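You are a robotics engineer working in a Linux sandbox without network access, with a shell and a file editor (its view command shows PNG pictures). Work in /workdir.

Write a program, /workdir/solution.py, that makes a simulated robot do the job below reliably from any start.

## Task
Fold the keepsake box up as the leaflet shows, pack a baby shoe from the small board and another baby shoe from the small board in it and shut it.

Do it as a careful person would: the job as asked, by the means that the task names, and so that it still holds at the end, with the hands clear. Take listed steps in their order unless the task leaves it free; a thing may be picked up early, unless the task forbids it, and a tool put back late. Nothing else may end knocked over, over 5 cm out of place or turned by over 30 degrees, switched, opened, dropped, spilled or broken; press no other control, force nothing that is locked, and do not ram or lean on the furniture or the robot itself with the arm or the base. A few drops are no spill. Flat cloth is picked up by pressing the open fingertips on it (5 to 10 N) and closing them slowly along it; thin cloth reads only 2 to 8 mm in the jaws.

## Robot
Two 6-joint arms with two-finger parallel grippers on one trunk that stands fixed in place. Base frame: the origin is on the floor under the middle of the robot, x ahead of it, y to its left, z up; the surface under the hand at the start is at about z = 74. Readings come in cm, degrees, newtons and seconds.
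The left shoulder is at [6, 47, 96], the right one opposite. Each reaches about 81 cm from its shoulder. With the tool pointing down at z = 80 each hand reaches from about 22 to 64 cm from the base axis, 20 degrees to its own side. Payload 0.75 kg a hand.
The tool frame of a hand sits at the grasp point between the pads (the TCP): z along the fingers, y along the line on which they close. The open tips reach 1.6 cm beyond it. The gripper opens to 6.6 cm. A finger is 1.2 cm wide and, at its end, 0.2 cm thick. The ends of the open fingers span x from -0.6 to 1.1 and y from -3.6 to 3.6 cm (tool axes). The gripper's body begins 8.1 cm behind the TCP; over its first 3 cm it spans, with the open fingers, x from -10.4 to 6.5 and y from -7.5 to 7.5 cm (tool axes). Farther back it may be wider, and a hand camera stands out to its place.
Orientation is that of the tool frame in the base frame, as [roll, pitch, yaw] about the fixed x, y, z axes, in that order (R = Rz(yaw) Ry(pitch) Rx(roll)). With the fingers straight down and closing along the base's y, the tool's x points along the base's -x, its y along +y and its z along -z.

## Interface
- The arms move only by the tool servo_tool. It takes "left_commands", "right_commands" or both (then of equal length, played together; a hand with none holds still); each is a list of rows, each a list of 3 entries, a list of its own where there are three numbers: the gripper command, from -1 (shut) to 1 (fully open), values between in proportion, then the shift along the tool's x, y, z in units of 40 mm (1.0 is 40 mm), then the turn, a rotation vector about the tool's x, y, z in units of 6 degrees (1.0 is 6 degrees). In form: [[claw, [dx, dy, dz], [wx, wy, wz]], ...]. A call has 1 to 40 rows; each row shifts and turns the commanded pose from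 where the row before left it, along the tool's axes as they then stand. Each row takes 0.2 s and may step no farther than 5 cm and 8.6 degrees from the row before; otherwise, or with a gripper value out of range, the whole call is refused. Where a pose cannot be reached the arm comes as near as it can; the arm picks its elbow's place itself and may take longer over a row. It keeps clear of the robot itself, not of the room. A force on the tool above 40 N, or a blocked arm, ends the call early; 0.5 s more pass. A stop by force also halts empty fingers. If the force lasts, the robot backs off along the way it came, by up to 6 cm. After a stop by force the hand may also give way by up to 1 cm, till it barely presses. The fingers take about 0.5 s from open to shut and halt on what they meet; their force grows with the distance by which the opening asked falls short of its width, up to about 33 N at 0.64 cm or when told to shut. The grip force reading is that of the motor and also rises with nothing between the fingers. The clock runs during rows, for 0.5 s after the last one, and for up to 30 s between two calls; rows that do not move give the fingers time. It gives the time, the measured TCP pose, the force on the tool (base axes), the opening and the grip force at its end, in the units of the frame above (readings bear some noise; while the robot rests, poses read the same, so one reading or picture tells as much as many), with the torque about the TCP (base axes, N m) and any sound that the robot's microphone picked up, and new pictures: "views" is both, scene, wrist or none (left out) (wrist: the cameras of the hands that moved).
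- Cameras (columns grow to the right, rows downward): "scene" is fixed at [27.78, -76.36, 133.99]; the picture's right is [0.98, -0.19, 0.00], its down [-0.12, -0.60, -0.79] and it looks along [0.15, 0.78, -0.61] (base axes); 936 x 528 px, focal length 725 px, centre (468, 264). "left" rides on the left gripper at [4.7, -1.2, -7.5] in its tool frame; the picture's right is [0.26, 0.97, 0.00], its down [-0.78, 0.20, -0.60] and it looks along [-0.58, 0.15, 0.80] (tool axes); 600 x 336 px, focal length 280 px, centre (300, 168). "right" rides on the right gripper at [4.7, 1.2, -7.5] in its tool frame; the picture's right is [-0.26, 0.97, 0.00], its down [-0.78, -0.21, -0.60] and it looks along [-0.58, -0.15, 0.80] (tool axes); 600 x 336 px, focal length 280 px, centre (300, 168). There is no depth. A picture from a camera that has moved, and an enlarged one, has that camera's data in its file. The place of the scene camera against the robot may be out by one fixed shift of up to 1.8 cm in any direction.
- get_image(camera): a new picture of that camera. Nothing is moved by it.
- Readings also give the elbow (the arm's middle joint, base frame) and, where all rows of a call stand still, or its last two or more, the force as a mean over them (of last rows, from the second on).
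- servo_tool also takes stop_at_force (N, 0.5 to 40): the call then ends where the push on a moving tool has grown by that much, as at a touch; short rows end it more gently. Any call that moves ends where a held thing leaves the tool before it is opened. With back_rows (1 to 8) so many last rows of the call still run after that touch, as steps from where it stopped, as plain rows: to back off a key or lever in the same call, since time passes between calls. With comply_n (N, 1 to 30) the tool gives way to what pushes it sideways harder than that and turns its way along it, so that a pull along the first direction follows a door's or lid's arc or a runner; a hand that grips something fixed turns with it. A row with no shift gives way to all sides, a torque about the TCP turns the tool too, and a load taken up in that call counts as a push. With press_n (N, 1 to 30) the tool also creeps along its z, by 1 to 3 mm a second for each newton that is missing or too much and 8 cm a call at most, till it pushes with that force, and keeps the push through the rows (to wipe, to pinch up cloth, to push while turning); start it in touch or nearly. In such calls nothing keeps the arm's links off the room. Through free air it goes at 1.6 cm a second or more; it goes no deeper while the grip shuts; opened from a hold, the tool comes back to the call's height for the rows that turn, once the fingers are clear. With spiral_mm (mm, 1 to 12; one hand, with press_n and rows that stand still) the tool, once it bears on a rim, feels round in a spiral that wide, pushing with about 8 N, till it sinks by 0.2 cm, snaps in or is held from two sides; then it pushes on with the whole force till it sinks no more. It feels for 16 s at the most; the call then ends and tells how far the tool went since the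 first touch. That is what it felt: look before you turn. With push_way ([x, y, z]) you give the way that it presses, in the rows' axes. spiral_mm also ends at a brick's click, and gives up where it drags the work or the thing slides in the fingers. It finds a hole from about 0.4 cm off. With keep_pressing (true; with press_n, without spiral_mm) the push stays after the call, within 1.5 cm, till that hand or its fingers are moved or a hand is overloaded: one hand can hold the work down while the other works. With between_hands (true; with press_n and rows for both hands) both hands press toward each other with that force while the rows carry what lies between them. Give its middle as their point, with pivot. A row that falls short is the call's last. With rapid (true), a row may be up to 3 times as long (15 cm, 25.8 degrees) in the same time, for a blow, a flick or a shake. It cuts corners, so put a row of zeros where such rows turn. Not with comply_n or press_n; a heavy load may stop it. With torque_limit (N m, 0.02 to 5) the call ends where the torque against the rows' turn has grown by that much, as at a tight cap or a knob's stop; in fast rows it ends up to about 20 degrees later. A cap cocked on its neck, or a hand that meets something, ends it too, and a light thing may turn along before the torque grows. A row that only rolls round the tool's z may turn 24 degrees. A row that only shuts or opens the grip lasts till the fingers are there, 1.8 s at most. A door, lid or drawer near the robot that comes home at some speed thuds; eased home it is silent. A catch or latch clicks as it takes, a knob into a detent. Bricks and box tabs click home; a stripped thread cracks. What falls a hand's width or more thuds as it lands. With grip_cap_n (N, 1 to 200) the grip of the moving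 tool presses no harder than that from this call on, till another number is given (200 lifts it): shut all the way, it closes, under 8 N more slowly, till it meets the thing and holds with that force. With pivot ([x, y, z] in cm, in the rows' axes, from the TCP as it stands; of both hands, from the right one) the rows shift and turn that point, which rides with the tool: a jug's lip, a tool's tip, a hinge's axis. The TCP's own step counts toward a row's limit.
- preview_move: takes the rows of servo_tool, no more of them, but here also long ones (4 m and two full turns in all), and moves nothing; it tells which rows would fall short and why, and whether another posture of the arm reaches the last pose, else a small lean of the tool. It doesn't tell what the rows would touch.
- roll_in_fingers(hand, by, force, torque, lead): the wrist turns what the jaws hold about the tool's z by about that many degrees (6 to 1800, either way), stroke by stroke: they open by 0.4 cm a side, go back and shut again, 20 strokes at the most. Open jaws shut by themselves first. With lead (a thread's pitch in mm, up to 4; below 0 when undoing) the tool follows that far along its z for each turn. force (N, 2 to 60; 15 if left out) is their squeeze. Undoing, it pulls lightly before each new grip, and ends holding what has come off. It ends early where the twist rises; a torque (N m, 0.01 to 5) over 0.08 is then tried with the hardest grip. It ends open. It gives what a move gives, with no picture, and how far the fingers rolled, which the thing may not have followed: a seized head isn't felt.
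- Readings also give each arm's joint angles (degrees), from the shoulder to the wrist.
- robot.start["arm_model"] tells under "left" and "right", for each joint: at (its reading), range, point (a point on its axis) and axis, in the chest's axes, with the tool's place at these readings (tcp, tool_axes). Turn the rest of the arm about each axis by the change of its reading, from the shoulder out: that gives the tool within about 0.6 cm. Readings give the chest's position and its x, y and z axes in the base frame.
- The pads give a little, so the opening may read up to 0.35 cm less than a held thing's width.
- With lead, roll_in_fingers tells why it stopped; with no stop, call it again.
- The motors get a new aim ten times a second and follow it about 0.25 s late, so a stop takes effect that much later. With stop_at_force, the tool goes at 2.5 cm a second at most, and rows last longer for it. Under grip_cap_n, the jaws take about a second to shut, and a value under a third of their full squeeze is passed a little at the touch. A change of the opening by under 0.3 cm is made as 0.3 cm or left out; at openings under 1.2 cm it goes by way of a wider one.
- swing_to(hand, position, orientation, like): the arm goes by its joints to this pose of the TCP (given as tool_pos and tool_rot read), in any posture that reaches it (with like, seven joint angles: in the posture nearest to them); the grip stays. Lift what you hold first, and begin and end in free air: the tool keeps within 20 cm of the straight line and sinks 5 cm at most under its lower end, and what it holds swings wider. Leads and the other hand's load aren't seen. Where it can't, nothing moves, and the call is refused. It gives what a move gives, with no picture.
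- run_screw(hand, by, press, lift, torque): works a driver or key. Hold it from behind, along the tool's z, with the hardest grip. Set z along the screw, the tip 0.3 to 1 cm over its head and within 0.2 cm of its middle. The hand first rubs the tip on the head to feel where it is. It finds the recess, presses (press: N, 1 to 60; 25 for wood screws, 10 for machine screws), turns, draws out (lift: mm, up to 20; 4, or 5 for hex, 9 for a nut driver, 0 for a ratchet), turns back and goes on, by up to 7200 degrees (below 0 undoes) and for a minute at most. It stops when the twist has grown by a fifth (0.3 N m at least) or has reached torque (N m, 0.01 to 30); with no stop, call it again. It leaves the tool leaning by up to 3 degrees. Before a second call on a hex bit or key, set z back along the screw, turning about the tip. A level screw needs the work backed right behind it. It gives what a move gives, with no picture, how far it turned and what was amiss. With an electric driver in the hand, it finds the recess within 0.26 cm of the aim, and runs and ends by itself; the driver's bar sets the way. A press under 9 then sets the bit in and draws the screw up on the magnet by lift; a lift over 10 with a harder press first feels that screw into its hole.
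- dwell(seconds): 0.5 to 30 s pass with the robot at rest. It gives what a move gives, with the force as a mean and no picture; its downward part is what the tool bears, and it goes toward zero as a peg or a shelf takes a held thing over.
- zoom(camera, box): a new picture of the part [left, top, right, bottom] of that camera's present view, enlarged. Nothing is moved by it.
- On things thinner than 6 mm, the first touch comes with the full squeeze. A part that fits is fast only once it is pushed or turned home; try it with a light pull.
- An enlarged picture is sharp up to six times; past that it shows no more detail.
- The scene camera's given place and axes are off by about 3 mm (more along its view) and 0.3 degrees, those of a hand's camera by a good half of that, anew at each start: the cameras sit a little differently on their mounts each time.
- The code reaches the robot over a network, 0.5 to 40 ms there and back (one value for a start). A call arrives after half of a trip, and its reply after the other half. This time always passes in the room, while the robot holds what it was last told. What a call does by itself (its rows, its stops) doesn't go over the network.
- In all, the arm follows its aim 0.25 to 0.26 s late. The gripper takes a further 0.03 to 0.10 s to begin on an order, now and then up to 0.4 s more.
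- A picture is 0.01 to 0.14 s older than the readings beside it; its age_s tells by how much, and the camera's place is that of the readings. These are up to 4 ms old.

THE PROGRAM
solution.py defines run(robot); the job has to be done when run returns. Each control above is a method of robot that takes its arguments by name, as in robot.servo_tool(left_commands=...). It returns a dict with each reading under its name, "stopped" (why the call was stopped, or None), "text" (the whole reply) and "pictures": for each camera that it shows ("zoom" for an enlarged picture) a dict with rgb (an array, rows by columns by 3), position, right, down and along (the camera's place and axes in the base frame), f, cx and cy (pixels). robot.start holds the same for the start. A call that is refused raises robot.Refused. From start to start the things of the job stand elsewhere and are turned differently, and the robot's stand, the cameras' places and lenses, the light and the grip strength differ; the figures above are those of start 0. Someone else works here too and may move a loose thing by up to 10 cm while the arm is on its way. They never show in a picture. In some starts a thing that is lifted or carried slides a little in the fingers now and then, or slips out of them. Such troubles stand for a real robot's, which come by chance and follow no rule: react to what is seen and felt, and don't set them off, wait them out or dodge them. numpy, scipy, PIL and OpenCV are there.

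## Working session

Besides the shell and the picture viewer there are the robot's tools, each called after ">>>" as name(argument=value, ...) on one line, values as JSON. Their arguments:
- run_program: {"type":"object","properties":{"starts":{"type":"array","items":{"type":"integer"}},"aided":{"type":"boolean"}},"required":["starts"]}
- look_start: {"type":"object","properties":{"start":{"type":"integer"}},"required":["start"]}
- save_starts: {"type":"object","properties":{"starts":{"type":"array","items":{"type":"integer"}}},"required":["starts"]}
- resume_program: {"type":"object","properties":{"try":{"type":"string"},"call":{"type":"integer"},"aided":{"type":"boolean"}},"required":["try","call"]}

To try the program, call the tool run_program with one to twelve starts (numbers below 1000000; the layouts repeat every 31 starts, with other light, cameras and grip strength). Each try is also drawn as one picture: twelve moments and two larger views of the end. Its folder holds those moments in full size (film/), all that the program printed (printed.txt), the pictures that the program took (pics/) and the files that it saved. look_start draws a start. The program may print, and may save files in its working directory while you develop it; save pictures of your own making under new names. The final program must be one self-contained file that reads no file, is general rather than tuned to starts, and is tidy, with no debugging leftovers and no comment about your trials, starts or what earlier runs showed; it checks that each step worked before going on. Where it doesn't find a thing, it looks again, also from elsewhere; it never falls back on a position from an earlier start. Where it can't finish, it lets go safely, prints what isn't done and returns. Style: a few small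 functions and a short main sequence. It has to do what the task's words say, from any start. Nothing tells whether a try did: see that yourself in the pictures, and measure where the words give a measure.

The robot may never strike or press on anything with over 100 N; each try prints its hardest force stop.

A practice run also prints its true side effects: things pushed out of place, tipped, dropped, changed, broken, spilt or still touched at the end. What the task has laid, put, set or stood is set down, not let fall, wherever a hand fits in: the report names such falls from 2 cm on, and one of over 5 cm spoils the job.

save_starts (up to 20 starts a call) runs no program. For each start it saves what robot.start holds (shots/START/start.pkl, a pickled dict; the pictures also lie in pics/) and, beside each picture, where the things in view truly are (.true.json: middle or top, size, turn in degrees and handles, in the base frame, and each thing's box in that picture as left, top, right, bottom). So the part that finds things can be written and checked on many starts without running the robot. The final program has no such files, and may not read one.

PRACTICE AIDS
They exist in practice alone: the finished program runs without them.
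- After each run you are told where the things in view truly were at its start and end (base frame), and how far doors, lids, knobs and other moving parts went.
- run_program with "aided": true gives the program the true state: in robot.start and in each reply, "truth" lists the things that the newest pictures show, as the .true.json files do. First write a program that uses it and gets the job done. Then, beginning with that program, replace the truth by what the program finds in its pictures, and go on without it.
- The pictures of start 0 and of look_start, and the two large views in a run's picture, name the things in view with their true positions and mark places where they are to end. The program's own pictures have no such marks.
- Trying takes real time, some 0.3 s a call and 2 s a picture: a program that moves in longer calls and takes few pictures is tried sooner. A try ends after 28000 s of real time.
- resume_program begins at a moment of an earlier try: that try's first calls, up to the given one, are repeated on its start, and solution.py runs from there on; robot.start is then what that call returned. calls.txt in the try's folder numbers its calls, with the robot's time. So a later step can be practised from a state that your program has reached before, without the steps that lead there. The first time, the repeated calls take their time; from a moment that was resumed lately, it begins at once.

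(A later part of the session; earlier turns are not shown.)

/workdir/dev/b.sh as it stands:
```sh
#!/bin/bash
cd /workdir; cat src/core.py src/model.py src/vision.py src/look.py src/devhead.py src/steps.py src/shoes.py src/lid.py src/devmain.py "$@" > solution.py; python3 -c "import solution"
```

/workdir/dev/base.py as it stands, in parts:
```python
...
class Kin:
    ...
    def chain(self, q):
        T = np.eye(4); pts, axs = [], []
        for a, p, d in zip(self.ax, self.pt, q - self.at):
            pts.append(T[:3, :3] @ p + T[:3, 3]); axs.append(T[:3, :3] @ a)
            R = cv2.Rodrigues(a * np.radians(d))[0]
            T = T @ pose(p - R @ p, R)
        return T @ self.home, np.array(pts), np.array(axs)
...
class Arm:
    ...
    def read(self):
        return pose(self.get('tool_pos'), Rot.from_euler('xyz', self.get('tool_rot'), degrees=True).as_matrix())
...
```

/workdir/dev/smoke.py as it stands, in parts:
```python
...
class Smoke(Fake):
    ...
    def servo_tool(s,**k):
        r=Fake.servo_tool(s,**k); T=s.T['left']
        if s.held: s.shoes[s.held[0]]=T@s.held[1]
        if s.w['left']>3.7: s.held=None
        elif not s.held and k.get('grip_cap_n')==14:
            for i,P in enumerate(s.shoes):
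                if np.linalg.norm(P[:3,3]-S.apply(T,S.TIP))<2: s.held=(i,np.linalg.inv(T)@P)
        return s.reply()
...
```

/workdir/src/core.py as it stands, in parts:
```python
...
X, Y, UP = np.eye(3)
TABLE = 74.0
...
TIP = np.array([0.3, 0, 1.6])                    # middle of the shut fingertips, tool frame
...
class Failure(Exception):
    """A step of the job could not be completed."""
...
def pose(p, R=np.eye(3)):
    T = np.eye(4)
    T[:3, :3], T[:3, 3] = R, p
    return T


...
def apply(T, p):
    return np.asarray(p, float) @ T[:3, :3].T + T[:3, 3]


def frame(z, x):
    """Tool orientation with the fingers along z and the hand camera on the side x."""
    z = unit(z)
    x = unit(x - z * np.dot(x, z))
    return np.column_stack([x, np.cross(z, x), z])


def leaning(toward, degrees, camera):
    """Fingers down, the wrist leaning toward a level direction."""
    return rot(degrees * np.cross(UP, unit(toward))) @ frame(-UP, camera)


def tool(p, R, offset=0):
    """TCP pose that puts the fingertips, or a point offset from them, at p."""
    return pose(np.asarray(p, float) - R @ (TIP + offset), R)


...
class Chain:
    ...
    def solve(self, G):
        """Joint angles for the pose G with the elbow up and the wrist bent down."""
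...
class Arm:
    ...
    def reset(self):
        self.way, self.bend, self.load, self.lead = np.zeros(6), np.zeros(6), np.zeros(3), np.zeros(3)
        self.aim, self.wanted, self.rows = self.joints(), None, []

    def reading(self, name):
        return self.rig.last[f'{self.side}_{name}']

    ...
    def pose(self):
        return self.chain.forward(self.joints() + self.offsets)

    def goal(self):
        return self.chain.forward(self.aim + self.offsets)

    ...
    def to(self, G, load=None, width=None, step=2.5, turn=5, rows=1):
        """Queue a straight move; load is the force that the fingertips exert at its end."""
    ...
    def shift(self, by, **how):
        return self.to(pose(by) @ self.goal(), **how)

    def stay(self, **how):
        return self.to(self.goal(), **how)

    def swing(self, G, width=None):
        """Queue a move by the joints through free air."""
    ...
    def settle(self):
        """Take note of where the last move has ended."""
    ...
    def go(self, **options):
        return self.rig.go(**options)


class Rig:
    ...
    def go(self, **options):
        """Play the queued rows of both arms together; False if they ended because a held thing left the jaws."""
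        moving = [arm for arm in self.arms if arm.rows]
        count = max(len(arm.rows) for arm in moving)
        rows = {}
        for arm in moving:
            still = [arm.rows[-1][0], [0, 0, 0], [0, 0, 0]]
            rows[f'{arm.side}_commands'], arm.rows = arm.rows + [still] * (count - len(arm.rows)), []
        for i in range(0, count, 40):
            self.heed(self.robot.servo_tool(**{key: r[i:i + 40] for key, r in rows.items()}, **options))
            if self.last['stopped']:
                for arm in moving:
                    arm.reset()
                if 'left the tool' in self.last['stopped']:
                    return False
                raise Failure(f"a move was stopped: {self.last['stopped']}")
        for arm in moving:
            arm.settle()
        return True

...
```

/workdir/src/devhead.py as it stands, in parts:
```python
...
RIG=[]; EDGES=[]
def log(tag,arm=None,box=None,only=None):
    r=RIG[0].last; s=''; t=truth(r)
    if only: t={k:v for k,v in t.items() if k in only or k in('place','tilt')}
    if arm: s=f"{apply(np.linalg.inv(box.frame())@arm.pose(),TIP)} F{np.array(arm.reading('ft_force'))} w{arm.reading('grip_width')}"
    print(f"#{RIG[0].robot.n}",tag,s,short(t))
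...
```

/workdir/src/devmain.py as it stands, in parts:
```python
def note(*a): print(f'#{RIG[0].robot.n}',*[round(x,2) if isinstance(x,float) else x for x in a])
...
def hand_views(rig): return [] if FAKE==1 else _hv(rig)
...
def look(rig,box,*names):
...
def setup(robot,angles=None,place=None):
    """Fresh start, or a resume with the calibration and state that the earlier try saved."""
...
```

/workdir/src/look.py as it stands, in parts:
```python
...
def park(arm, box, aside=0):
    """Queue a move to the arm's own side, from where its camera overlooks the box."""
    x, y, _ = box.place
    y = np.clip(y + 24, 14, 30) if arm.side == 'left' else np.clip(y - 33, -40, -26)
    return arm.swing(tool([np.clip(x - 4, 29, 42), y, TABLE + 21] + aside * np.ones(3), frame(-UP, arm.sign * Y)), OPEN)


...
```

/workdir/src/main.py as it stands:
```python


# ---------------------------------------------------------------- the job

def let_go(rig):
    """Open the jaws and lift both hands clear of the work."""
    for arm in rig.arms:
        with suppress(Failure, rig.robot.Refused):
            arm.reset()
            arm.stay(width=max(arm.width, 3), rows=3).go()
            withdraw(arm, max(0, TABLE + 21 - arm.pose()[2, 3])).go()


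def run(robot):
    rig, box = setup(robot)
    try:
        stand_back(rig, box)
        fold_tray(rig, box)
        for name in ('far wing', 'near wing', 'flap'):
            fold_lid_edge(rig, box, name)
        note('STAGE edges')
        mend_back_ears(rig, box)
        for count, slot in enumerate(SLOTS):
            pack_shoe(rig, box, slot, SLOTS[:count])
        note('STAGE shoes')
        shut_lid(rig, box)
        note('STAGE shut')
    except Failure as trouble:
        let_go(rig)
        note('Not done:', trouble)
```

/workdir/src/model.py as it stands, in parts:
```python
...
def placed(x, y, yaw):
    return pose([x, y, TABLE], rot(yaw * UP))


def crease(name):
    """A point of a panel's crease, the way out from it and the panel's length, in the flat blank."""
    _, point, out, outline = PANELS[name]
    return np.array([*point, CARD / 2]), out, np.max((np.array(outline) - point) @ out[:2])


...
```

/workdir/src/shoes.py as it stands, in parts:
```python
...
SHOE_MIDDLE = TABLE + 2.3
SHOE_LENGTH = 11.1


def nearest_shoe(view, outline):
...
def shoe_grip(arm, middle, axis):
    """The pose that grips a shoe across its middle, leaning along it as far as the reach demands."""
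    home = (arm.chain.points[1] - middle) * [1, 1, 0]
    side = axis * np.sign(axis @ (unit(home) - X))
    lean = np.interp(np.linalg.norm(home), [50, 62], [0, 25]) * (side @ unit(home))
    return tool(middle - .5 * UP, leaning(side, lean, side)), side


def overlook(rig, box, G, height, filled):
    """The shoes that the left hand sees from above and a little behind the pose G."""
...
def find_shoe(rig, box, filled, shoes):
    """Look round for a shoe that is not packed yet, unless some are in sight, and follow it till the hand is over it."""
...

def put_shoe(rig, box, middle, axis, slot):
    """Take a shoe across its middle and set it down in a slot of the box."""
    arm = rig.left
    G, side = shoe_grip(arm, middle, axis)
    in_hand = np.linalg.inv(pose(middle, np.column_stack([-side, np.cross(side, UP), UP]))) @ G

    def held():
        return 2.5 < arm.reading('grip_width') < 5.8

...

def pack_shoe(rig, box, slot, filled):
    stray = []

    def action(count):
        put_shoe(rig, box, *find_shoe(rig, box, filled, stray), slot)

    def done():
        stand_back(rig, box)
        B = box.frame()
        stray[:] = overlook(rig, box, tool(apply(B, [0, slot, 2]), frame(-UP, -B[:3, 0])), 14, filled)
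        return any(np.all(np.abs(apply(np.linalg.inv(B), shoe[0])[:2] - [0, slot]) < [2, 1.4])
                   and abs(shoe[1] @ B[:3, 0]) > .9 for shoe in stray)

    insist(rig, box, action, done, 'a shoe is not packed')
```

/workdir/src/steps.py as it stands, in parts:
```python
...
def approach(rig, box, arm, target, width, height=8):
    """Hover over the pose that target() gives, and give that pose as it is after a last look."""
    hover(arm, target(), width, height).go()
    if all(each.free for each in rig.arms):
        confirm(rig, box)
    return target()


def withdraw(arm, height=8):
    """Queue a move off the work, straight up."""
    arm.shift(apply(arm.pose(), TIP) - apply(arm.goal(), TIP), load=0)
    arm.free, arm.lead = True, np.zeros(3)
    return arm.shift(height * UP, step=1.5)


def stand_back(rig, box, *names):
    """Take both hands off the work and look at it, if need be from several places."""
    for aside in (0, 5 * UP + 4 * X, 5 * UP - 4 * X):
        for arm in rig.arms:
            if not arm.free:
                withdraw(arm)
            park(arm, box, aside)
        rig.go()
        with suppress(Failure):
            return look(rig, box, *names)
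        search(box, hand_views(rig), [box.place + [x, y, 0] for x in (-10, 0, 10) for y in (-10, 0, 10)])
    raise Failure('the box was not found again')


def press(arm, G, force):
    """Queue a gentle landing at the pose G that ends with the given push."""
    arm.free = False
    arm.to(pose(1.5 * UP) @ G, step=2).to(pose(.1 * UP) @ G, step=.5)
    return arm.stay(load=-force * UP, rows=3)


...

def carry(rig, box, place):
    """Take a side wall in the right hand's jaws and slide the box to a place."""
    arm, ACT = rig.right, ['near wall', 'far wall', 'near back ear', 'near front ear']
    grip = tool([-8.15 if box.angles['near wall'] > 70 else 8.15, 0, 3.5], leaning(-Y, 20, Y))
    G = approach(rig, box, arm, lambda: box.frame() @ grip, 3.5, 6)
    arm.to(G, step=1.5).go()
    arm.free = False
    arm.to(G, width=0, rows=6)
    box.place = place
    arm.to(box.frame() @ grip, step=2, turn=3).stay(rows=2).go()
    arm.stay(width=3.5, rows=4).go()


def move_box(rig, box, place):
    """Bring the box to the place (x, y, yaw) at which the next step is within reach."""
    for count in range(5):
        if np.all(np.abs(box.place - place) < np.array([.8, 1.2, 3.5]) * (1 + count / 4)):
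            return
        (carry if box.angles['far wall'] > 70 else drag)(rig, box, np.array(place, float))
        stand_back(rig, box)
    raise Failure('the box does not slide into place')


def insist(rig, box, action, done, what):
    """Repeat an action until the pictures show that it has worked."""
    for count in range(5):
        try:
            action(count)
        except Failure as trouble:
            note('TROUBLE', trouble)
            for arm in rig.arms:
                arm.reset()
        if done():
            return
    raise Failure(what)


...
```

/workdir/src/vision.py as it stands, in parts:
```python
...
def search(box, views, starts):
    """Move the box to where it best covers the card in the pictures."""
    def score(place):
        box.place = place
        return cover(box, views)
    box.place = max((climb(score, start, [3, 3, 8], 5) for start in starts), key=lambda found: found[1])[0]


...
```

```bash
cd /workdir; for d in runs/074* ; do echo $d; grep -E "SHORT" $d/log.txt | cut -c1-220; done; grep -B12 -A25 "SHORT" runs/074_start11/log.txt | cut -c1-200 | head -80
```

```text
runs/074_start0
runs/074_start10
runs/074_start11
SHORT 397 right hand out of reach, approached as far as the arm can: row 1 (row 1: the arm would meet the robot's body; short by 0.8 cm and 0.0 degrees)
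SHORT 401 left hand out of reach, approached as far as the arm can: row 22 (row 22: the arm would meet the other arm; short by 0.5 cm and 3.0 degrees)
SHORT 405 left hand out of reach, approached as far as the arm can: row 3 (row 3: the arm would meet the other arm; short by 1.1 cm and 4.0 degrees)
SHORT 409 left hand out of reach, approached as far as the arm can: row 4 (row 4: the arm would meet the other arm; short by 0.9 cm and 6.0 degrees)
SHORT 413 left hand out of reach, approached as far as the arm can: row 2 (row 2: the arm would meet the other arm; short by 1.4 cm and 6.0 degrees)
SHORT 417 left hand out of reach, approached as far as the arm can: row 8 (row 8: the arm would meet the other arm; short by 0.4 cm and 3.0 degrees)
SHORT 421 right hand out of reach, approached as far as the arm can: row 1 (row 1: the arm would meet the other arm; short by 1.2 cm and 4.0 degrees)
SHORT 428 right hand out of reach, approached as far as the arm can: row 2 (row 2: the arm would meet the other arm; short by 0.4 cm and 1.0 degrees)
SHORT 432 left hand out of reach, approached as far as the arm can: row 1 (row 1: the arm would meet the other arm; short by 2.6 cm and 6.0 degrees)
runs/074_start12
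runs/074_start14
runs/074_start15
runs/074_start16
runs/074_start4
runs/074_start5
runs/074_start6
runs/074_start7
runs/074_start8
#377 roll[90.  95.7 46.7 18.9  1. ] lead[0. 0. 0.] [-4.   6.6  1.4] F[-0.1  0.8  2.1] w3.87 nfe=90 inner=48 front=90 top=98 fbe=90 fw=90 nw=90 nbe=90 ffe=90 [34.9, -8.9, 0.0]
#378 roll[90.  96.3 53.3 19.1  1. ] lead[ 0.  -0.1  0.4] [-4.1  6.8  1. ] F[-0.9  2.1  2.6] w3.36 nfe=90 inner=56 front=90 top=98 fbe=90 fw=90 nw=90 nbe=90 ffe=90 [34.9, -9.0, 0.0]
#379 roll[90.  97.  60.  19.2  1. ] lead[ 0.1 -0.1  0.6] [-4.1  7.   0.9] F[-0.7  2.   3.9] w3.01 nfe=90 inner=60 front=90 top=98 fbe=90 fw=90 nw=90 nbe=90 ffe=90 [34.9, -8.9, 0.0]
#380 pinch [-3.4  8.4  0.9] F[ 1.2 -4.7 -1.1] w0.84 nfe=90 front=90 inner=110 top=71 fbe=89 fw=90 nbe=90 nw=90 ffe=90 [35.6, -8.5, 0.0]
#381 light [-3.7  8.   0.9] F[ 1.6 -0.9 -0.2] w0.89 nfe=90 front=90 inner=109 top=71 fbe=89 fw=90 nbe=90 nw=90 ffe=90 [35.4, -8.9, 1.0]
SOUND 382 heard: click, click
#382 down [-3.8  8.   0.8] F[ 1.8 -1.5  7.8] w0.9 nfe=90 front=90 inner=100 top=80 fbe=89 fw=90 nbe=90 nw=90 ffe=90 [35.3, -9.0, 1.0]
#383 open [-4.1  7.9  1. ] F[ 0.2 -0.1 -0.8] w4.05 nfe=90 inner=99 front=90 top=80 fbe=89 fw=90 nbe=90 nw=90 ffe=90 [35.2, -8.8, 1.0]
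#384 hold [ 2.2 -1.8  0.9] F[-0.7  0.   0.5] w0.0 top=80 fbe=89 nfe=90 fw=90 inner=99 front=90 nbe=90 nw=90 ffe=90 [35.2, -8.8, 1.0]
#389 look stand_back [202, 254] [35.2 -8.4  0.7] moved [0.1 0.6 0.4] err [-0.   0.4 -0.3] front:90>89(90) top:81>59(80) inner:99>103(99)
#389 STAGE front
#393 look approach [162, 44] [35.4 -8.7  0.9] moved [ 0.2 -0.3  0.2] err [ 0.2  0.1 -0.1]
SHORT 397 right hand out of reach, approached as far as the arm can: row 1 (row 1: the arm would meet the robot's body; short by 0.8 cm and 0.0 degrees)
#400 look stand_back [150, 18] [33.2  6.7 -0.3] moved [ 0.2 -0.3 -0.3] err [0.2 0.2 0.7]
SHORT 401 left hand out of reach, approached as far as the arm can: row 22 (row 22: the arm would meet the other arm; short by 0.5 cm and 3.0 degrees)
#404 look approach [33, 21] [33.2  6.4 -0.5] moved [-0.  -0.2 -0.2] err [ 0.2 -0.1  0.5]
#404 TROUBLE the box is not to be seen
SHORT 405 left hand out of reach, approached as far as the arm can: row 3 (row 3: the arm would meet the other arm; short by 1.1 cm and 4.0 degrees)
#408 look stand_back [77, 0] [33.1  6.9 -1.1] moved [-0.   0.4 -0.6] err [ 0.1  0.4 -0.1] far wing:0>2(0)
SHORT 409 left hand out of reach, approached as far as the arm can: row 4 (row 4: the arm would meet the other arm; short by 0.9 cm and 6.0 degrees)
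#412 look approach [30, 21] [33.2  6.5 -0.7] moved [ 0.  -0.3  0.4] err [0.2 0.  0.3]
#412 TROUBLE the box is not to be seen
SHORT 413 left hand out of reach, approached as far as the arm can: row 2 (row 2: the arm would meet the other arm; short by 1.4 cm and 6.0 degrees)
#416 look stand_back [67, 16] [33.2  6.6 -0.7] moved [0.  0.1 0. ] err [0.2 0.1 0.3] far wing:2>2(0)
SHORT 417 left hand out of reach, approached as far as the arm can: row 8 (row 8: the arm would meet the other arm; short by 0.4 cm and 3.0 degrees)
#420 look approach [13, 12] [33.2  6.5 -0.8] moved [ 0.  -0.1 -0.1] err [ 0.2 -0.   0.2]
#420 TROUBLE the box is not to be seen
SHORT 421 right hand out of reach, approached as far as the arm can: row 1 (row 1: the arm would meet the other arm; short by 1.2 cm and 4.0 degrees)
#424 look stand_back [42, 0] [33.2  6.6 -1. ] moved [ 0.   0.1 -0.2] err [0.2 0.1 0. ] far wing:2>0(0)
SHORT 428 right hand out of reach, approached as far as the arm can: row 2 (row 2: the arm would meet the other arm; short by 0.4 cm and 1.0 degrees)
#431 look stand_back [50, 19] [33.2  6.8 -1. ] moved [0.1 0.2 0. ] err [0.2 0.3 0. ] far wing:0>2(0)
SHORT 432 left hand out of reach, approached as far as the arm can: row 1 (row 1: the arm would meet the other arm; short by 2.6 cm and 6.0 degrees)
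#435 look approach [17, 26] [33.9  6.9 -2.8] moved [ 0.7  0.1 -1.9] err [ 0.9  0.4 -1.8]
#435 TROUBLE the box is not to be seen
STOP 436 stopped in row 4 (right hand): the arm was blocked (hand on the other arm); the commanded pose is now the measured one
#440 Not done: a move was stopped: stopped in row 4 (right hand): the arm was blocked (hand on the other arm); the commanded pose is now the measured one
```

```bash
cd /workdir; python3 - <<'EOF'
import re
p='src/core.py'; s=open(p).read()
old=s[s.index("            if self.last['stopped']:\n"):s.index("        for arm in moving:\n            arm.settle()")]
new='''            trouble = self.last['stopped'] or 'would meet' in self.last['text'] and 'an arm was in the way'
            if trouble:
                for arm in moving:
                    arm.reset()
                if 'left the tool' in trouble:
                    return False
                raise Failure(f'a move was stopped: {trouble}')
'''
s=s.replace(old,new); open(p,'w').write(s)

p='src/steps.py'; s=open(p).read()
old=s[s.index("def stand_back("):s.index("def press(")]
new='''def let_go(rig):
    """Drop the moves that are queued, and open the jaws of the hands that are at work."""
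    for arm in rig.arms:
        arm.reset()
    for arm in rig.arms:
        if not arm.free:
            with suppress(Failure):
                arm.stay(width=max(arm.width, 3), rows=3).go()


def part_hands(rig):
    """Lift the hands, one at a time, away from the work, the trunk and each other."""
    let_go(rig)
    for arm in rig.arms:
        with suppress(Failure):
            rise = np.clip(TABLE + 21 - arm.pose()[2, 3], 0, 8)
            withdraw(arm, rise).shift([np.clip(32 - arm.pose()[0, 3], 0, 4), 4 * arm.sign, rise]).go()
        arm.reset()


def stand_back(rig, box, *names):
    """Take both hands off the work and look at it, if need be from several places."""
    for aside in (0, 5 * UP + 4 * X, 5 * UP - 4 * X, 0):
        try:
            for arm in rig.arms:
                park(arm if arm.free else withdraw(arm), box, aside)
            rig.go()
            return look(rig, box, *names)
        except Failure as trouble:
            note('TROUBLE in stand_back', trouble)
            part_hands(rig)
            search(box, hand_views(rig), [box.place + [x, y, 0] for x in (-10, 0, 10) for y in (-10, 0, 10)])
    raise Failure('the box was not found again')


'''
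s=s.replace(old,new)
old=s[s.index("def carry("):s.index("def move_box(")]
new='''def carry(rig, box, place):
    """Take a side wall in the jaws of the hand that reaches it best, and slide the box to a place."""
    def strain(choice):
        arm, grip = choice
        ends = [placed(*end) @ grip for end in (box.place, place)]
        return max(q[1] + 100 * miss + 30 * max(0, 28 - G[0, 3]) for G in ends for q, miss in [arm.chain.solve(G)])

    ACT = ['near wall', 'far wall', 'near back ear', 'near front ear']
    walls = [crease(name)[0] for name in ('far wall', 'near wall') if box.angles[name] > 70]
    arm, grip = min(((arm, tool(wall + [0, arm.sign * 1.5, 3.4], leaning(arm.sign * Y, 24, -arm.sign * Y)))
                     for arm in rig.arms for wall in walls), key=strain)
    note('carry', arm.side, grip[0, 3], strain((arm, grip)), box.place, place)
    G = approach(rig, box, arm, lambda: box.frame() @ grip, 3.5, 6)
    arm.to(G, step=1.5).go()
    arm.free = False
    arm.to(G, width=0, rows=6)
    box.place = place
    arm.to(box.frame() @ grip, step=2, turn=3).stay(rows=2).go()
    arm.stay(width=3.5, rows=4).go()


'''
s=s.replace(old,new)
s=s.replace("""            note('TROUBLE', trouble)
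            for arm in rig.arms:
                arm.reset()
""","""            note('TROUBLE', trouble)
            let_go(rig)
""")
open(p,'w').write(s)

p='src/shoes.py'; s=open(p).read()
old=s[s.index("def put_shoe("):s.index("def pack_shoe(")]
new='''def take_shoe(arm, G):
    """Feel with the open fingers for what a shoe stands on and grip it just above that; gives the pose of the grip."""
    arm.to(pose(3.5 * UP) @ G).go()
    arm.free = False
    arm.to(G, step=1).to(pose(-1.4 * UP) @ G, width=5.5, step=.4).stay(load=-5 * UP, rows=3).go(); log('floor', arm, RIG[1], ['x'])
    G = pose((arm.pose()[2, 3] + LIFT_OFF - G[2, 3]) * UP) @ G
    arm.to(G, load=0, rows=3).go(); log('around', arm, RIG[1], ['x'])
    arm.to(G, width=0, rows=7).go(); log('grip', arm, RIG[1], ['x']); note(apply(arm.pose(), TIP) - apply(G, TIP), arm.reading('grasp_force'))
    return G


def put_shoe(rig, box, middle, axis, slot):
    """Take a shoe across its middle and set it down in a slot of the box."""
    arm = rig.left
    G, side = shoe_grip(arm, middle, axis)
    G = take_shoe(arm, G)
    in_hand = np.linalg.inv(pose(middle, np.column_stack([-side, np.cross(side, UP), UP]))) @ G

    def held():
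        return arm.reading('grip_width') > 1.2 and arm.reading('grasp_force') > 5

    def carried(G, **how):
        if not (held() and arm.to(G, **how).go() and held()):
            raise Failure('the shoe is not in the jaws')
        log('carried', arm, box, ['x']); note(apply(arm.pose(), TIP) - apply(G, TIP), rig.robot.shoes)

    def target(height):
        return box.frame() @ pose([0, slot, SHOE_MIDDLE - TABLE + height]) @ in_hand

    try:
        carried(pose(7.5 * UP) @ G, step=1.5)
        carried(target(7.4))
        look(rig, box)
        carried(target(7.1))
        carried(target(1.1), step=1.2)
        carried(target(-.2), step=.4)
    except Failure:
        arm.reset()
        if held():
            arm.shift((G[2, 3] + 8 - arm.goal()[2, 3]) * UP).to(pose(8 * UP) @ G).to(G, step=1).go()
        raise
    finally:
        if held():
            arm.stay(width=max(arm.reading('grip_width'), 3) + 1.3, rows=2).stay(rows=3).go(); log('open', arm, box, ['x'])
        withdraw(arm, 7).go()


'''
s=s.replace(old,new).replace("SHOE_LENGTH = 11.1\n","SHOE_LENGTH = 11.1\nLIFT_OFF = .5\n")
open(p,'w').write(s)

p='src/main.py'; s=open(p).read()
s=s[:s.index("def let_go")]+s[s.index("def run("):]
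s=s.replace("        let_go(rig)\n","        part_hands(rig)\n")
open(p,'w').write(s)
EOF
cat > src/e3.py <<'EOF'
def run(robot):
    rig, box = setup(robot)
    left, right = rig.arms
    stand_back(rig, box)
    for k in range(6):
        shoes = overlook(rig, box, tool([40, 28, TABLE], frame(-UP, -X)), 20, ())
        shoes = sorted(shoes, key=lambda s: s[0][0])[::1 if k % 2 else -1][:1]
        left.swing(shoe_grip(left, *shoes[0])[0] @ pose([7, 0, -14])).go()
        middle, axis = find_shoe(rig, box, (), shoes)
        G, side = shoe_grip(left, middle, axis)
        def rel(tag):
            tip = apply(left.pose(), TIP); s = min(rig.robot.shoes, key=lambda s: np.linalg.norm(tip[:2] - s[:2]))
            note('REL', tag, (s[:3] - tip) @ G[:3, :3], s, left.reading('grip_width'), left.reading('grasp_force'))
        G = take_shoe(left, G); rel('grip')
        if left.reading('grip_width') > 1.2:
            ok = left.to(pose(7.5 * UP) @ G, step=1.5).go()
            ok = ok and left.to(pose(7.5 * UP - 20 * Y) @ G).to(pose(7.5 * UP) @ G).go(); rel('side')
            ok = ok and left.to(G, step=1).go(); rel('down')
            if ok: left.stay(width=5.3, rows=4).go()
        withdraw(left).go()
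EOF
sed -i "s/k.get('grip_cap_n')==14/s.w['left']<.5/" dev/smoke.py
dev/b.sh src/main.py; for s in 0 11 4; do python3 dev/fake.py $s 2>&1 | grep -E '^!!|FAIL|calls' | cut -c1-230 | grep -E "carry|calls|FAIL"; done; python3 dev/smoke.py 0; grep carry tmp/smoke/out.txt
```

```text
!! 161 carry:821<move_box:830<curl:1056<fold_front:1080 right finger1 0.0 from far back ear
!! 246 carry:821<move_box:830<fold_lid_edge:1104 right finger-1 0.0 from far back ear; right phantom 35 q[ 51.  56.  56.  19.  51. 131.] at [41.  5. 78.]
!! 247 carry:822<move_box:830<fold_lid_edge:1104 right phantom 35 q[ 51.  56.  56.  19.  51. 131.] at [41.  5. 78.]
!! 163 carry:821<move_box:830<curl:1056<fold_front:1080 right finger1 0.0 from far back ear
!! 248 carry:821<move_box:830<fold_lid_edge:1104 right finger-1 0.0 from far back ear; right phantom 35 q[ 51.  56.  56.  19.  51. 131.] at [41.  5. 78.]
!! 249 carry:822<move_box:830<fold_lid_edge:1104 right phantom 35 q[ 51.  56.  56.  19.  51. 131.] at [41.  5. 78.]
!! 162 carry:821<move_box:830<curl:1056<fold_front:1080 right finger1 0.0 from far back ear
!! 247 carry:821<move_box:830<fold_lid_edge:1104 right finger-1 0.0 from far back ear; right phantom 35 q[ 51.  56.  56.  19.  51. 131.] at [41.  5. 78.]
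!! 248 carry:822<move_box:830<fold_lid_edge:1104 right phantom 35 q[ 51.  56.  56.  19.  51. 131.] at [41.  5. 78.]
calls 469 time 1108.599999999996
#143 STAGE sides
#237 STAGE ears
#350 STAGE front
#548 STAGE edges
#610 STAGE shoes
#674 STAGE shut
#75 carry right 8.15 40.82 [35.2 -9.   0. ] [ 40.5  -8.2 -12. ]
#143 carry right -8.15 28.99 [ 40.3  -8.2 -12. ] [38.  -4.5  0. ]
#190 carry right 8.15 45.73 [38.  -4.5  0. ] [ 33.  -16.3   0. ]
#237 carry right 8.15 37.95 [ 33.  -16.3   0. ] [35.  -8.5  0. ]
#350 carry right 8.15 55.14 [35.  -8.5  0. ] [33.  7.  0.]
#418 carry left 8.15 37.23 [33.2  7.   0. ] [32.5  5.4 21. ]
#487 carry left 8.15 33.8 [32.3  5.3 21. ] [32.   6.5  8. ]
#614 carry left 8.15 54.57 [32.   6.3  8. ] [35. -5.  0.]
```

```bash
cd /workdir; python3 - <<'EOF'
p='src/steps.py'; s=open(p).read()
s=s.replace("""    note('carry', arm.side""","""    if strain((arm, grip)) > 52 and np.linalg.norm(place[:2] - box.place[:2]) > 8:
        return carry(rig, box, (box.place + place) / 2)
    note('carry', arm.side""")
s=s.replace("""    for count in range(5):
        if np.all(np.abs(box.place - place) < np.array([.8, 1.2, 3.5]) * (1 + count / 4)):""","""    for count in range(7):
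        if np.all(np.abs(box.place - place) < np.array([.8, 1.2, 3.5]) * (1 + count / 6)):""")
open(p,'w').write(s)
EOF
dev/b.sh src/main.py; for s in 0; do python3 dev/fake.py $s 2>&1 | grep -E '^!!|FAIL|calls' | cut -c1-230 ; done; python3 dev/smoke.py 0; grep carry tmp/smoke/out.txt; dev/b.sh src/e3.py
```

```text
!! 122 turn_ear:979<fold_ear:1006 right finger1 0.0 from near wall
!! 123 turn_ear:982<fold_ear:1006 right finger1 0.5 from near wall
!! 131 turn_ear:979<fold_ear:1006 left finger-1 0.0 from near wall
!! 132 turn_ear:982<fold_ear:1006 left finger-1 0.3 from near wall
!! 143 turn_ear:973<fold_ear:1006 right phantom 34 q[ 50.  49.  55.  -1.  76. 140.] at [42. -4. 84.]
!! 145 turn_ear:979<fold_ear:1006 right finger-1 0.0 from far wall
!! 154 turn_ear:979<fold_ear:1006 right finger1 0.0 from far wall
!! 161 carry:823<move_box:832<curl:1058<fold_front:1082 right finger1 0.0 from far back ear
!! 210 raise_panel:942<curl:1060<fold_front:1082 hands 1.5 L.finger-1 R.rail row17/24
!! 230 roll_over:1037<latch:1068<fold_front:1083 left finger-1 0.1 from near wall
!! 231 roll_over:1040<latch:1068<fold_front:1083 left finger-1 0.5 from near wall
!! 236 roll_over:1045<latch:1068<fold_front:1083 left finger-1 0.0 from near wall
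!! 241 hold_wall:779<seat:1075<fold_front:1087 left finger-1 0.1 from front; left finger1 0.0 from top; left finger1 0.3 from inner
!! 242 stand_back:739<has_clicked:1078<fold_front:1087 left finger1 0.0 from front; left finger1 0.0 from top; left finger-1 0.2 from inner
!! 246 carry:823<carry:816<move_box:832<fold_lid_edge:1106 right finger-1 0.0 from far back ear
!! 255 hold:767<fold_lid_edge:1106 left mount 0.5 from near back ear
!! 301 stand_back:739<fold_lid_edge:1106 left mount 0.5 from far back ear; left mount 0.2 from near back ear
!! 310 hold:767<fold_lid_edge:1106 left phantom 34 q[ 59.  60.  59.  11.  30. 161.] at [ 38. -10.  75.]; left mount 0.5 from far back ear; left mount 0.5 from near back ear
!! 356 stand_back:739<fold_lid_edge:1106 left mount 0.3 from far back ear; left mount 0.3 from near back ear
!! 364 hold:767<fold_lid_edge:1106 left mount 0.5 from near back ear
!! 403 stand_back:739<fold_lid_edge:1106 left mount 0.4 from far back ear; left mount 0.3 from near back ear
calls 479 time 1149.9999999999961
#143 STAGE sides
#237 STAGE ears
#350 STAGE front
#559 STAGE edges
#621 STAGE shoes
#696 STAGE shut
#75 carry right 8.15 40.82 [35.2 -9.   0. ] [ 40.5  -8.2 -12. ]
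#143 carry right -8.15 28.99 [ 40.3  -8.2 -12. ] [38.  -4.5  0. ]
#190 carry right 8.15 45.73 [38.  -4.5  0. ] [ 33.  -16.3   0. ]
#237 carry right 8.15 37.95 [ 33.  -16.3   0. ] [35.  -8.5  0. ]
#350 carry right 8.15 44.84 [35.  -8.5  0. ] [34.  -0.8  0. ]
#361 carry left 8.15 46.72 [34.  -0.8  0. ] [33.  7.  0.]
#429 carry left 8.15 37.23 [33.2  7.   0. ] [32.5  5.4 21. ]
#498 carry left 8.15 33.8 [32.3  5.3 21. ] [32.   6.5  8. ]
#625 carry left 8.15 42.81 [32.   6.3  8. ] [33.5  0.7  4. ]
#636 carry right 8.15 47.7 [33.5  0.7  4. ] [35. -5.  0.]
```

>>> run_program(starts=[4,8,11,35], aided=true)

```text
start 4: the program ran to its end; ended at 192 s after 138 calls; force stops 0; side effects: none; picture: runs/076_start4/film.png
truly, at the start (base frame, cm): keepsake box middle [44.6, -1.7, 74.1], turned 179.0 degrees; baby shoe middle [49.6, 30.5, 76.2], turned 64.0 degrees; keepsake box inside top [44.6, -1.9, 74.3], turned 179.0 degrees; baby shoe middle [36.8, 36.2, 76.2], turned 69.0 degrees; keepsake box right side middle [33.6, -1.5, 74.1], turned to -0.0 degrees (shut 90.0, open 0.0); keepsake box right back ear middle [33.5, -12.3, 74.1], turned to 0.0 degrees (shut 90.0, open 0.0); keepsake box back wall middle [44.4, -12.6, 74.1], turned to -0.0 degrees (shut 90.0, open 0.0); keepsake box right front ear middle [33.8, 9.2, 74.1], turned to -0.0 degrees (shut 90.0, open 0.0); keepsake box right lid wing middle [34.4, -23.2, 74.1], turned to 0.0 degrees (shut 90.0, open 0.0); keepsake box front wall middle [44.7, 9.2, 74.1], turned to -0.0 degrees (shut 90.0, open 0.0); keepsake box lid middle [44.3, -23.0, 74.1], turned to 0.0 degrees (shut 90.0, open 0.0); small board middle [43.2, 33.3, 74.2], turned 66.0 degrees; keepsake box wall top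 middle [44.8, 12.3, 74.1], turned to -0.0 degrees (shut 90.0, open 0.0); keepsake box left side middle [55.5, -1.8, 74.1], turned to -0.0 degrees (shut 90.0, open 0.0); keepsake box left back ear middle [55.3, -12.6, 74.1], turned to 0.0 degrees (shut 90.0, open 0.0); keepsake box inner wall middle [44.8, 15.4, 74.1], turned to -0.0 degrees (shut 90.0, open 0.0)
truly, at the end (base frame, cm): keepsake box middle [44.6, -1.7, 74.1], turned 179.0 degrees; baby shoe middle [49.3, 31.5, 76.2], turned 64.0 degrees; keepsake box inside top [44.6, -1.9, 74.3], turned 179.0 degrees; baby shoe middle [36.4, 37.2, 76.2], turned 67.0 degrees; small board middle [43.4, 33.8, 74.2], turned 65.0 degrees; keepsake box lid flap middle [44.1, -32.9, 74.1], turned to 0.0 degrees (shut 90.0, open 0.0); keepsake box inner wall middle [44.8, 15.4, 74.1], turned to -0.0 degrees (shut 90.0, open 0.0); keepsake box lid middle [44.3, -23.0, 74.1], turned to 0.0 degrees (shut 90.0, open 0.0); keepsake box right lid wing middle [34.4, -23.2, 74.1], turned to 0.0 degrees (shut 90.0, open 0.0); keepsake box wall top middle [44.8, 12.3, 74.1], turned to -0.0 degrees (shut 90.0, open 0.0); keepsake box left lid wing middle [54.1, -23.5, 74.1], turned to 0.0 degrees (shut 90.0, open 0.0); keepsake box right front ear middle [33.8, 9.2, 74.1], turned to -0.0 degrees (shut 90.0, open 0.0); keepsake box front wall middle [44.7, 9.2, 74.1], turned to -0.0 degrees (shut 90.0, open 0.0); keepsake box back wall middle [44.4, -12.6, 74.1], turned to -0.0 degrees (shut 90.0, open 0.0); keepsake box right back ear middle [33.5, -12.3, 74.1], turned to 0.0 degrees (shut 90.0, open 0.0); keepsake box left back ear middle [55.3, -12.6, 74.1], turned to 0.0 degrees (shut 90.0, open 0.0)
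truly, parts that move: keepsake box right side turns from 90 (shut) to 0 (open) degrees: -0 at the start, -0 to -0 on the way, -0 at the end; keepsake box right back ear turns from 90 (shut) to 0 (open) degrees: 0 at the start, 0 to 0 on the way, 0 at the end; keepsake box back wall turns from 90 (shut) to 0 (open) degrees: -0 at the start, -0 to -0 on the way, -0 at the end; keepsake box right front ear turns from 90 (shut) to 0 (open) degrees: -0 at the start, -0 to -0 on the way, -0 at the end; keepsake box right lid wing turns from 90 (shut) to 0 (open) degrees: 0 at the start, 0 to 0 on the way, 0 at the end; keepsake box front wall turns from 90 (shut) to 0 (open) degrees: -0 at the start, -0 to -0 on the way, -0 at the end; keepsake box lid turns from 90 (shut) to 0 (open) degrees: 0 at the start, 0 to 0 on the way, 0 at the end; keepsake box wall top turns from 90 (shut) to 0 (open) degrees: -0 at the start, -0 to -0 on the way, -0 at the end

start 8: the program ran to its end; ended at 198 s after 138 calls; force stops 0; side effects: none; picture: runs/076_start8/film.png
truly, at the start (base frame, cm): keepsake box middle [44.6, -3.7, 74.1], turned 173.0 degrees; baby shoe middle [31.4, 26.4, 76.2], turned -106.0 degrees; keepsake box inside top [44.5, -3.9, 74.3], turned 173.0 degrees; baby shoe middle [45.0, 23.0, 76.2], turned -101.0 degrees; small board middle [38.2, 24.7, 74.2], turned -104.0 degrees; keepsake box inner wall middle [46.5, 13.3, 74.1], turned to 0.0 degrees (shut 90.0, open 0.0); keepsake box right back ear middle [32.5, -13.1, 74.1], turned to 0.0 degrees (shut 90.0, open 0.0); keepsake box right side middle [33.7, -2.4, 74.1], turned to -0.0 degrees (shut 90.0, open 0.0); keepsake box wall top middle [46.2, 10.2, 74.1], turned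 to -0.0 degrees (shut 90.0, open 0.0); keepsake box back wall middle [43.3, -14.5, 74.1], turned to -0.0 degrees (shut 90.0, open 0.0); keepsake box right front ear middle [35.0, 8.3, 74.1], turned to -0.0 degrees (shut 90.0, open 0.0); keepsake box front wall middle [45.8, 7.2, 74.1], turned to -0.0 degrees (shut 90.0, open 0.0); keepsake box right lid wing middle [32.3, -24.1, 74.1], turned to 0.0 degrees (shut 90.0, open 0.0); keepsake box lid middle [42.1, -24.9, 74.1], turned to 0.0 degrees (shut 90.0, open 0.0); keepsake box left front ear middle [56.6, 5.8, 74.1], turned to -0.0 degrees (shut 90.0, open 0.0); keepsake box left back ear middle [54.2, -15.6, 74.1], turned to 0.0 degrees (shut 90.0, open 0.0)
truly, at the end (base frame, cm): keepsake box middle [44.6, -3.7, 74.1], turned 173.0 degrees; baby shoe middle [44.9, 22.0, 76.2], turned -99.0 degrees; keepsake box inside top [44.5, -3.9, 74.3], turned 173.0 degrees; baby shoe middle [30.6, 25.0, 76.2], turned -106.0 degrees; small board middle [38.0, 23.2, 74.2], turned -103.0 degrees; keepsake box right front ear middle [35.0, 8.3, 74.1], turned to -0.0 degrees (shut 90.0, open 0.0); keepsake box lid flap middle [41.0, -34.7, 74.1], turned to 0.0 degrees (shut 90.0, open 0.0); keepsake box inner wall middle [46.5, 13.3, 74.1], turned to 0.0 degrees (shut 90.0, open 0.0); keepsake box wall top middle [46.2, 10.2, 74.1], turned to -0.0 degrees (shut 90.0, open 0.0); keepsake box lid middle [42.1, -24.9, 74.1], turned to 0.0 degrees (shut 90.0, open 0.0); keepsake box front wall middle [45.8, 7.2, 74.1], turned to -0.0 degrees (shut 90.0, open 0.0); keepsake box right lid wing middle [32.3, -24.1, 74.1], turned to 0.0 degrees (shut 90.0, open 0.0); keepsake box left lid wing middle [51.8, -26.3, 74.1], turned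 to 0.0 degrees (shut 90.0, open 0.0); keepsake box right side middle [33.7, -2.4, 74.1], turned to -0.0 degrees (shut 90.0, open 0.0); keepsake box back wall middle [43.3, -14.5, 74.1], turned to -0.0 degrees (shut 90.0, open 0.0); keepsake box right back ear middle [32.5, -13.1, 74.1], turned to 0.0 degrees (shut 90.0, open 0.0)
truly, parts that move: keepsake box inner wall turns from 90 (shut) to 0 (open) degrees: 0 at the start, 0 to 0 on the way, 0 at the end; keepsake box right back ear turns from 90 (shut) to 0 (open) degrees: 0 at the start, 0 to 0 on the way, 0 at the end; keepsake box right side turns from 90 (shut) to 0 (open) degrees: -0 at the start, -0 to -0 on the way, -0 at the end; keepsake box wall top turns from 90 (shut) to 0 (open) degrees: -0 at the start, -0 to -0 on the way, -0 at the end; keepsake box back wall turns from 90 (shut) to 0 (open) degrees: -0 at the start, -0 to -0 on the way, -0 at the end; keepsake box right front ear turns from 90 (shut) to 0 (open) degrees: -0 at the start, -0 to -0 on the way, -0 at the end; keepsake box front wall turns from 90 (shut) to 0 (open) degrees: -0 at the start, -0 to -0 on the way, -0 at the end; keepsake box right lid wing turns from 90 (shut) to 0 (open) degrees: 0 at the start, 0 to 0 on the way, 0 at the end

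start 11: the program crashed; ended at 49 s after 39 calls; force stops 0; side effects: baby shoe a is still touched; picture: runs/076_start11/film.png
truly, at the start (base frame, cm): keepsake box middle [48.2, -8.9, 74.1], turned 170.0 degrees; baby shoe middle [52.5, 24.5, 76.2], turned -88.0 degrees; keepsake box inside top [48.2, -9.1, 74.3], turned 170.0 degrees; baby shoe middle [38.5, 24.7, 76.2], turned -93.0 degrees; small board middle [45.5, 24.7, 74.2], turned -91.0 degrees; keepsake box right side middle [37.4, -7.1, 74.1], turned to -0.0 degrees (shut 90.0, open 0.0); keepsake box right back ear middle [35.6, -17.7, 74.1], turned to 0.0 degrees (shut 90.0, open 0.0); keepsake box right front ear middle [39.3, 3.5, 74.1], turned to -0.0 degrees (shut 90.0, open 0.0); keepsake box inner wall middle [51.1, 7.9, 74.1], turned to -0.0 degrees (shut 90.0, open 0.0); keepsake box wall top middle [50.5, 4.9, 74.1], turned to -0.0 degrees (shut 90.0, open 0.0); keepsake box right lid wing middle [34.9, -28.6, 74.1], turned to 0.0 degrees (shut 90.0, open 0.0); keepsake box back wall middle [46.3, -19.7, 74.1], turned to -0.0 degrees (shut 90.0, open 0.0); keepsake box front wall middle [50.0, 1.9, 74.1], turned to -0.0 degrees (shut 90.0, open 0.0); keepsake box lid middle [44.6, -29.9, 74.1], turned to 0.0 degrees (shut 90.0, open 0.0)
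truly, at the end (base frame, cm): keepsake box middle [48.2, -8.9, 74.1], turned 170.0 degrees; baby shoe middle [52.5, 24.3, 83.5], turned -88.0 degrees; keepsake box inside top [48.2, -9.1, 74.3], turned 170.0 degrees; baby shoe middle [38.5, 24.7, 76.2], turned -93.0 degrees; small board middle [45.5, 24.6, 74.2], turned -91.0 degrees; keepsake box inner wall middle [51.1, 7.9, 74.1], turned to -0.0 degrees (shut 90.0, open 0.0); keepsake box lid flap middle [42.9, -39.7, 74.1], turned to 0.0 degrees (shut 90.0, open 0.0); keepsake box wall top middle [50.5, 4.9, 74.1], turned to -0.0 degrees (shut 90.0, open 0.0); keepsake box lid middle [44.6, -29.9, 74.1], turned to 0.0 degrees (shut 90.0, open 0.0); keepsake box front wall middle [50.0, 1.9, 74.1], turned to -0.0 degrees (shut 90.0, open 0.0); keepsake box right lid wing middle [34.9, -28.6, 74.1], turned to 0.0 degrees (shut 90.0, open 0.0); keepsake box left lid wing middle [54.2, -31.9, 74.1], turned to 0.0 degrees (shut 90.0, open 0.0); keepsake box right front ear middle [39.3, 3.5, 74.1], turned to -0.0 degrees (shut 90.0, open 0.0); keepsake box left front ear middle [60.7, -0.2, 74.1], turned to -0.0 degrees (shut 90.0, open 0.0); keepsake box back wall middle [46.3, -19.7, 74.1], turned to -0.0 degrees (shut 90.0, open 0.0); keepsake box right back ear middle [35.6, -17.7, 74.1], turned to 0.0 degrees (shut 90.0, open 0.0)
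truly, parts that move: keepsake box right side turns from 90 (shut) to 0 (open) degrees: -0 at the start, -0 to -0 on the way, -0 at the end; keepsake box right back ear turns from 90 (shut) to 0 (open) degrees: 0 at the start, 0 to 0 on the way, 0 at the end; keepsake box right front ear turns from 90 (shut) to 0 (open) degrees: -0 at the start, -0 to -0 on the way, -0 at the end; keepsake box inner wall turns from 90 (shut) to 0 (open) degrees: -0 at the start, -0 to -0 on the way, -0 at the end; keepsake box wall top turns from 90 (shut) to 0 (open) degrees: -0 at the start, -0 to -0 on the way, -0 at the end; keepsake box right lid wing turns from 90 (shut) to 0 (open) degrees: 0 at the start, 0 to 0 on the way, 0 at the end; keepsake box back wall turns from 90 (shut) to 0 (open) degrees: -0 at the start, -0 to -0 on the way, -0 at the end; keepsake box front wall turns from 90 (shut) to 0 (open) degrees: -0 at the start, -0 to -0 on the way, -0 at the end
Traceback (most recent call last):
  File "solution.py", line 1455, in run
    ok = ok and left.to(pose(7.5 * UP - 20 * Y) @ G).to(pose(7.5 * UP) @ G).go(); rel('side')
                ~~~~~~~^^^^^^^^^^^^^^^^^^^^^^^^^^^^^
  File "solution.py", line 185, in to
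    raise Failure(f'the {self.side} hand cannot reach {np.round(G[:3, 3])}')
<run_path>.Failure: the left hand cannot reach [52.  5. 84.]

start 35: the program ran to its end; ended at 193 s after 138 calls; force stops 0; side effects: none; picture: runs/076_start35/film.png
truly, at the start (base frame, cm): keepsake box middle [44.6, -1.7, 74.1], turned 179.0 degrees; baby shoe middle [49.6, 30.5, 76.2], turned 64.0 degrees; keepsake box inside top [44.6, -1.9, 74.3], turned 179.0 degrees; baby shoe middle [36.8, 36.2, 76.2], turned 69.0 degrees; small board middle [43.2, 33.3, 74.2], turned 66.0 degrees; keepsake box right side middle [33.6, -1.5, 74.1], turned to -0.0 degrees (shut 90.0, open 0.0); keepsake box inner wall middle [44.8, 15.4, 74.1], turned to -0.0 degrees (shut 90.0, open 0.0); keepsake box right back ear middle [33.5, -12.3, 74.1], turned to 0.0 degrees (shut 90.0, open 0.0); keepsake box right front ear middle [33.8, 9.2, 74.1], turned to -0.0 degrees (shut 90.0, open 0.0); keepsake box wall top middle [44.8, 12.3, 74.1], turned to -0.0 degrees (shut 90.0, open 0.0); keepsake box back wall middle [44.4, -12.6, 74.1], turned to -0.0 degrees (shut 90.0, open 0.0); keepsake box front wall middle [44.7, 9.2, 74.1], turned to -0.0 degrees (shut 90.0, open 0.0); keepsake box right lid wing middle [34.4, -23.2, 74.1], turned to 0.0 degrees (shut 90.0, open 0.0); keepsake box left front ear middle [55.6, 8.9, 74.1], turned to -0.0 degrees (shut 90.0, open 0.0); keepsake box lid middle [44.3, -23.0, 74.1], turned to 0.0 degrees (shut 90.0, open 0.0); keepsake box left side middle [55.5, -1.8, 74.1], turned to -0.0 degrees (shut 90.0, open 0.0)
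truly, at the end (base frame, cm): keepsake box middle [44.6, -1.7, 74.1], turned 179.0 degrees; baby shoe middle [49.3, 31.7, 76.2], turned 65.0 degrees; keepsake box inside top [44.6, -1.9, 74.3], turned 179.0 degrees; baby shoe middle [36.0, 37.1, 76.2], turned 70.0 degrees; small board middle [43.3, 33.5, 74.2], turned 67.0 degrees; keepsake box lid flap middle [44.1, -32.9, 74.1], turned to 0.0 degrees (shut 90.0, open 0.0); keepsake box inner wall middle [44.8, 15.4, 74.1], turned to -0.0 degrees (shut 90.0, open 0.0); keepsake box lid middle [44.3, -23.0, 74.1], turned to 0.0 degrees (shut 90.0, open 0.0); keepsake box right lid wing middle [34.4, -23.2, 74.1], turned to 0.0 degrees (shut 90.0, open 0.0); keepsake box wall top middle [44.8, 12.3, 74.1], turned to -0.0 degrees (shut 90.0, open 0.0); keepsake box left lid wing middle [54.1, -23.5, 74.1], turned to 0.0 degrees (shut 90.0, open 0.0); keepsake box right front ear middle [33.8, 9.2, 74.1], turned to -0.0 degrees (shut 90.0, open 0.0); keepsake box front wall middle [44.7, 9.2, 74.1], turned to -0.0 degrees (shut 90.0, open 0.0); keepsake box back wall middle [44.4, -12.6, 74.1], turned to -0.0 degrees (shut 90.0, open 0.0); keepsake box right back ear middle [33.5, -12.3, 74.1], turned to 0.0 degrees (shut 90.0, open 0.0); red network plug middle [41.3, -59.6, 75.8], turned 0.0 degrees
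truly, parts that move: keepsake box right side turns from 90 (shut) to 0 (open) degrees: -0 at the start, -0 to -0 on the way, -0 at the end; keepsake box inner wall turns from 90 (shut) to 0 (open) degrees: -0 at the start, -0 to -0 on the way, -0 at the end; keepsake box right back ear turns from 90 (shut) to 0 (open) degrees: 0 at the start, 0 to 0 on the way, 0 at the end; keepsake box right front ear turns from 90 (shut) to 0 (open) degrees: -0 at the start, -0 to -0 on the way, -0 at the end; keepsake box wall top turns from 90 (shut) to 0 (open) degrees: -0 at the start, -0 to -0 on the way, -0 at the end; keepsake box back wall turns from 90 (shut) to 0 (open) degrees: -0 at the start, -0 to -0 on the way, -0 at the end; keepsake box front wall turns from 90 (shut) to 0 (open) degrees: -0 at the start, -0 to -0 on the way, -0 at the end; keepsake box right lid wing turns from 90 (shut) to 0 (open) degrees: 0 at the start, 0 to 0 on the way, 0 at the end
```

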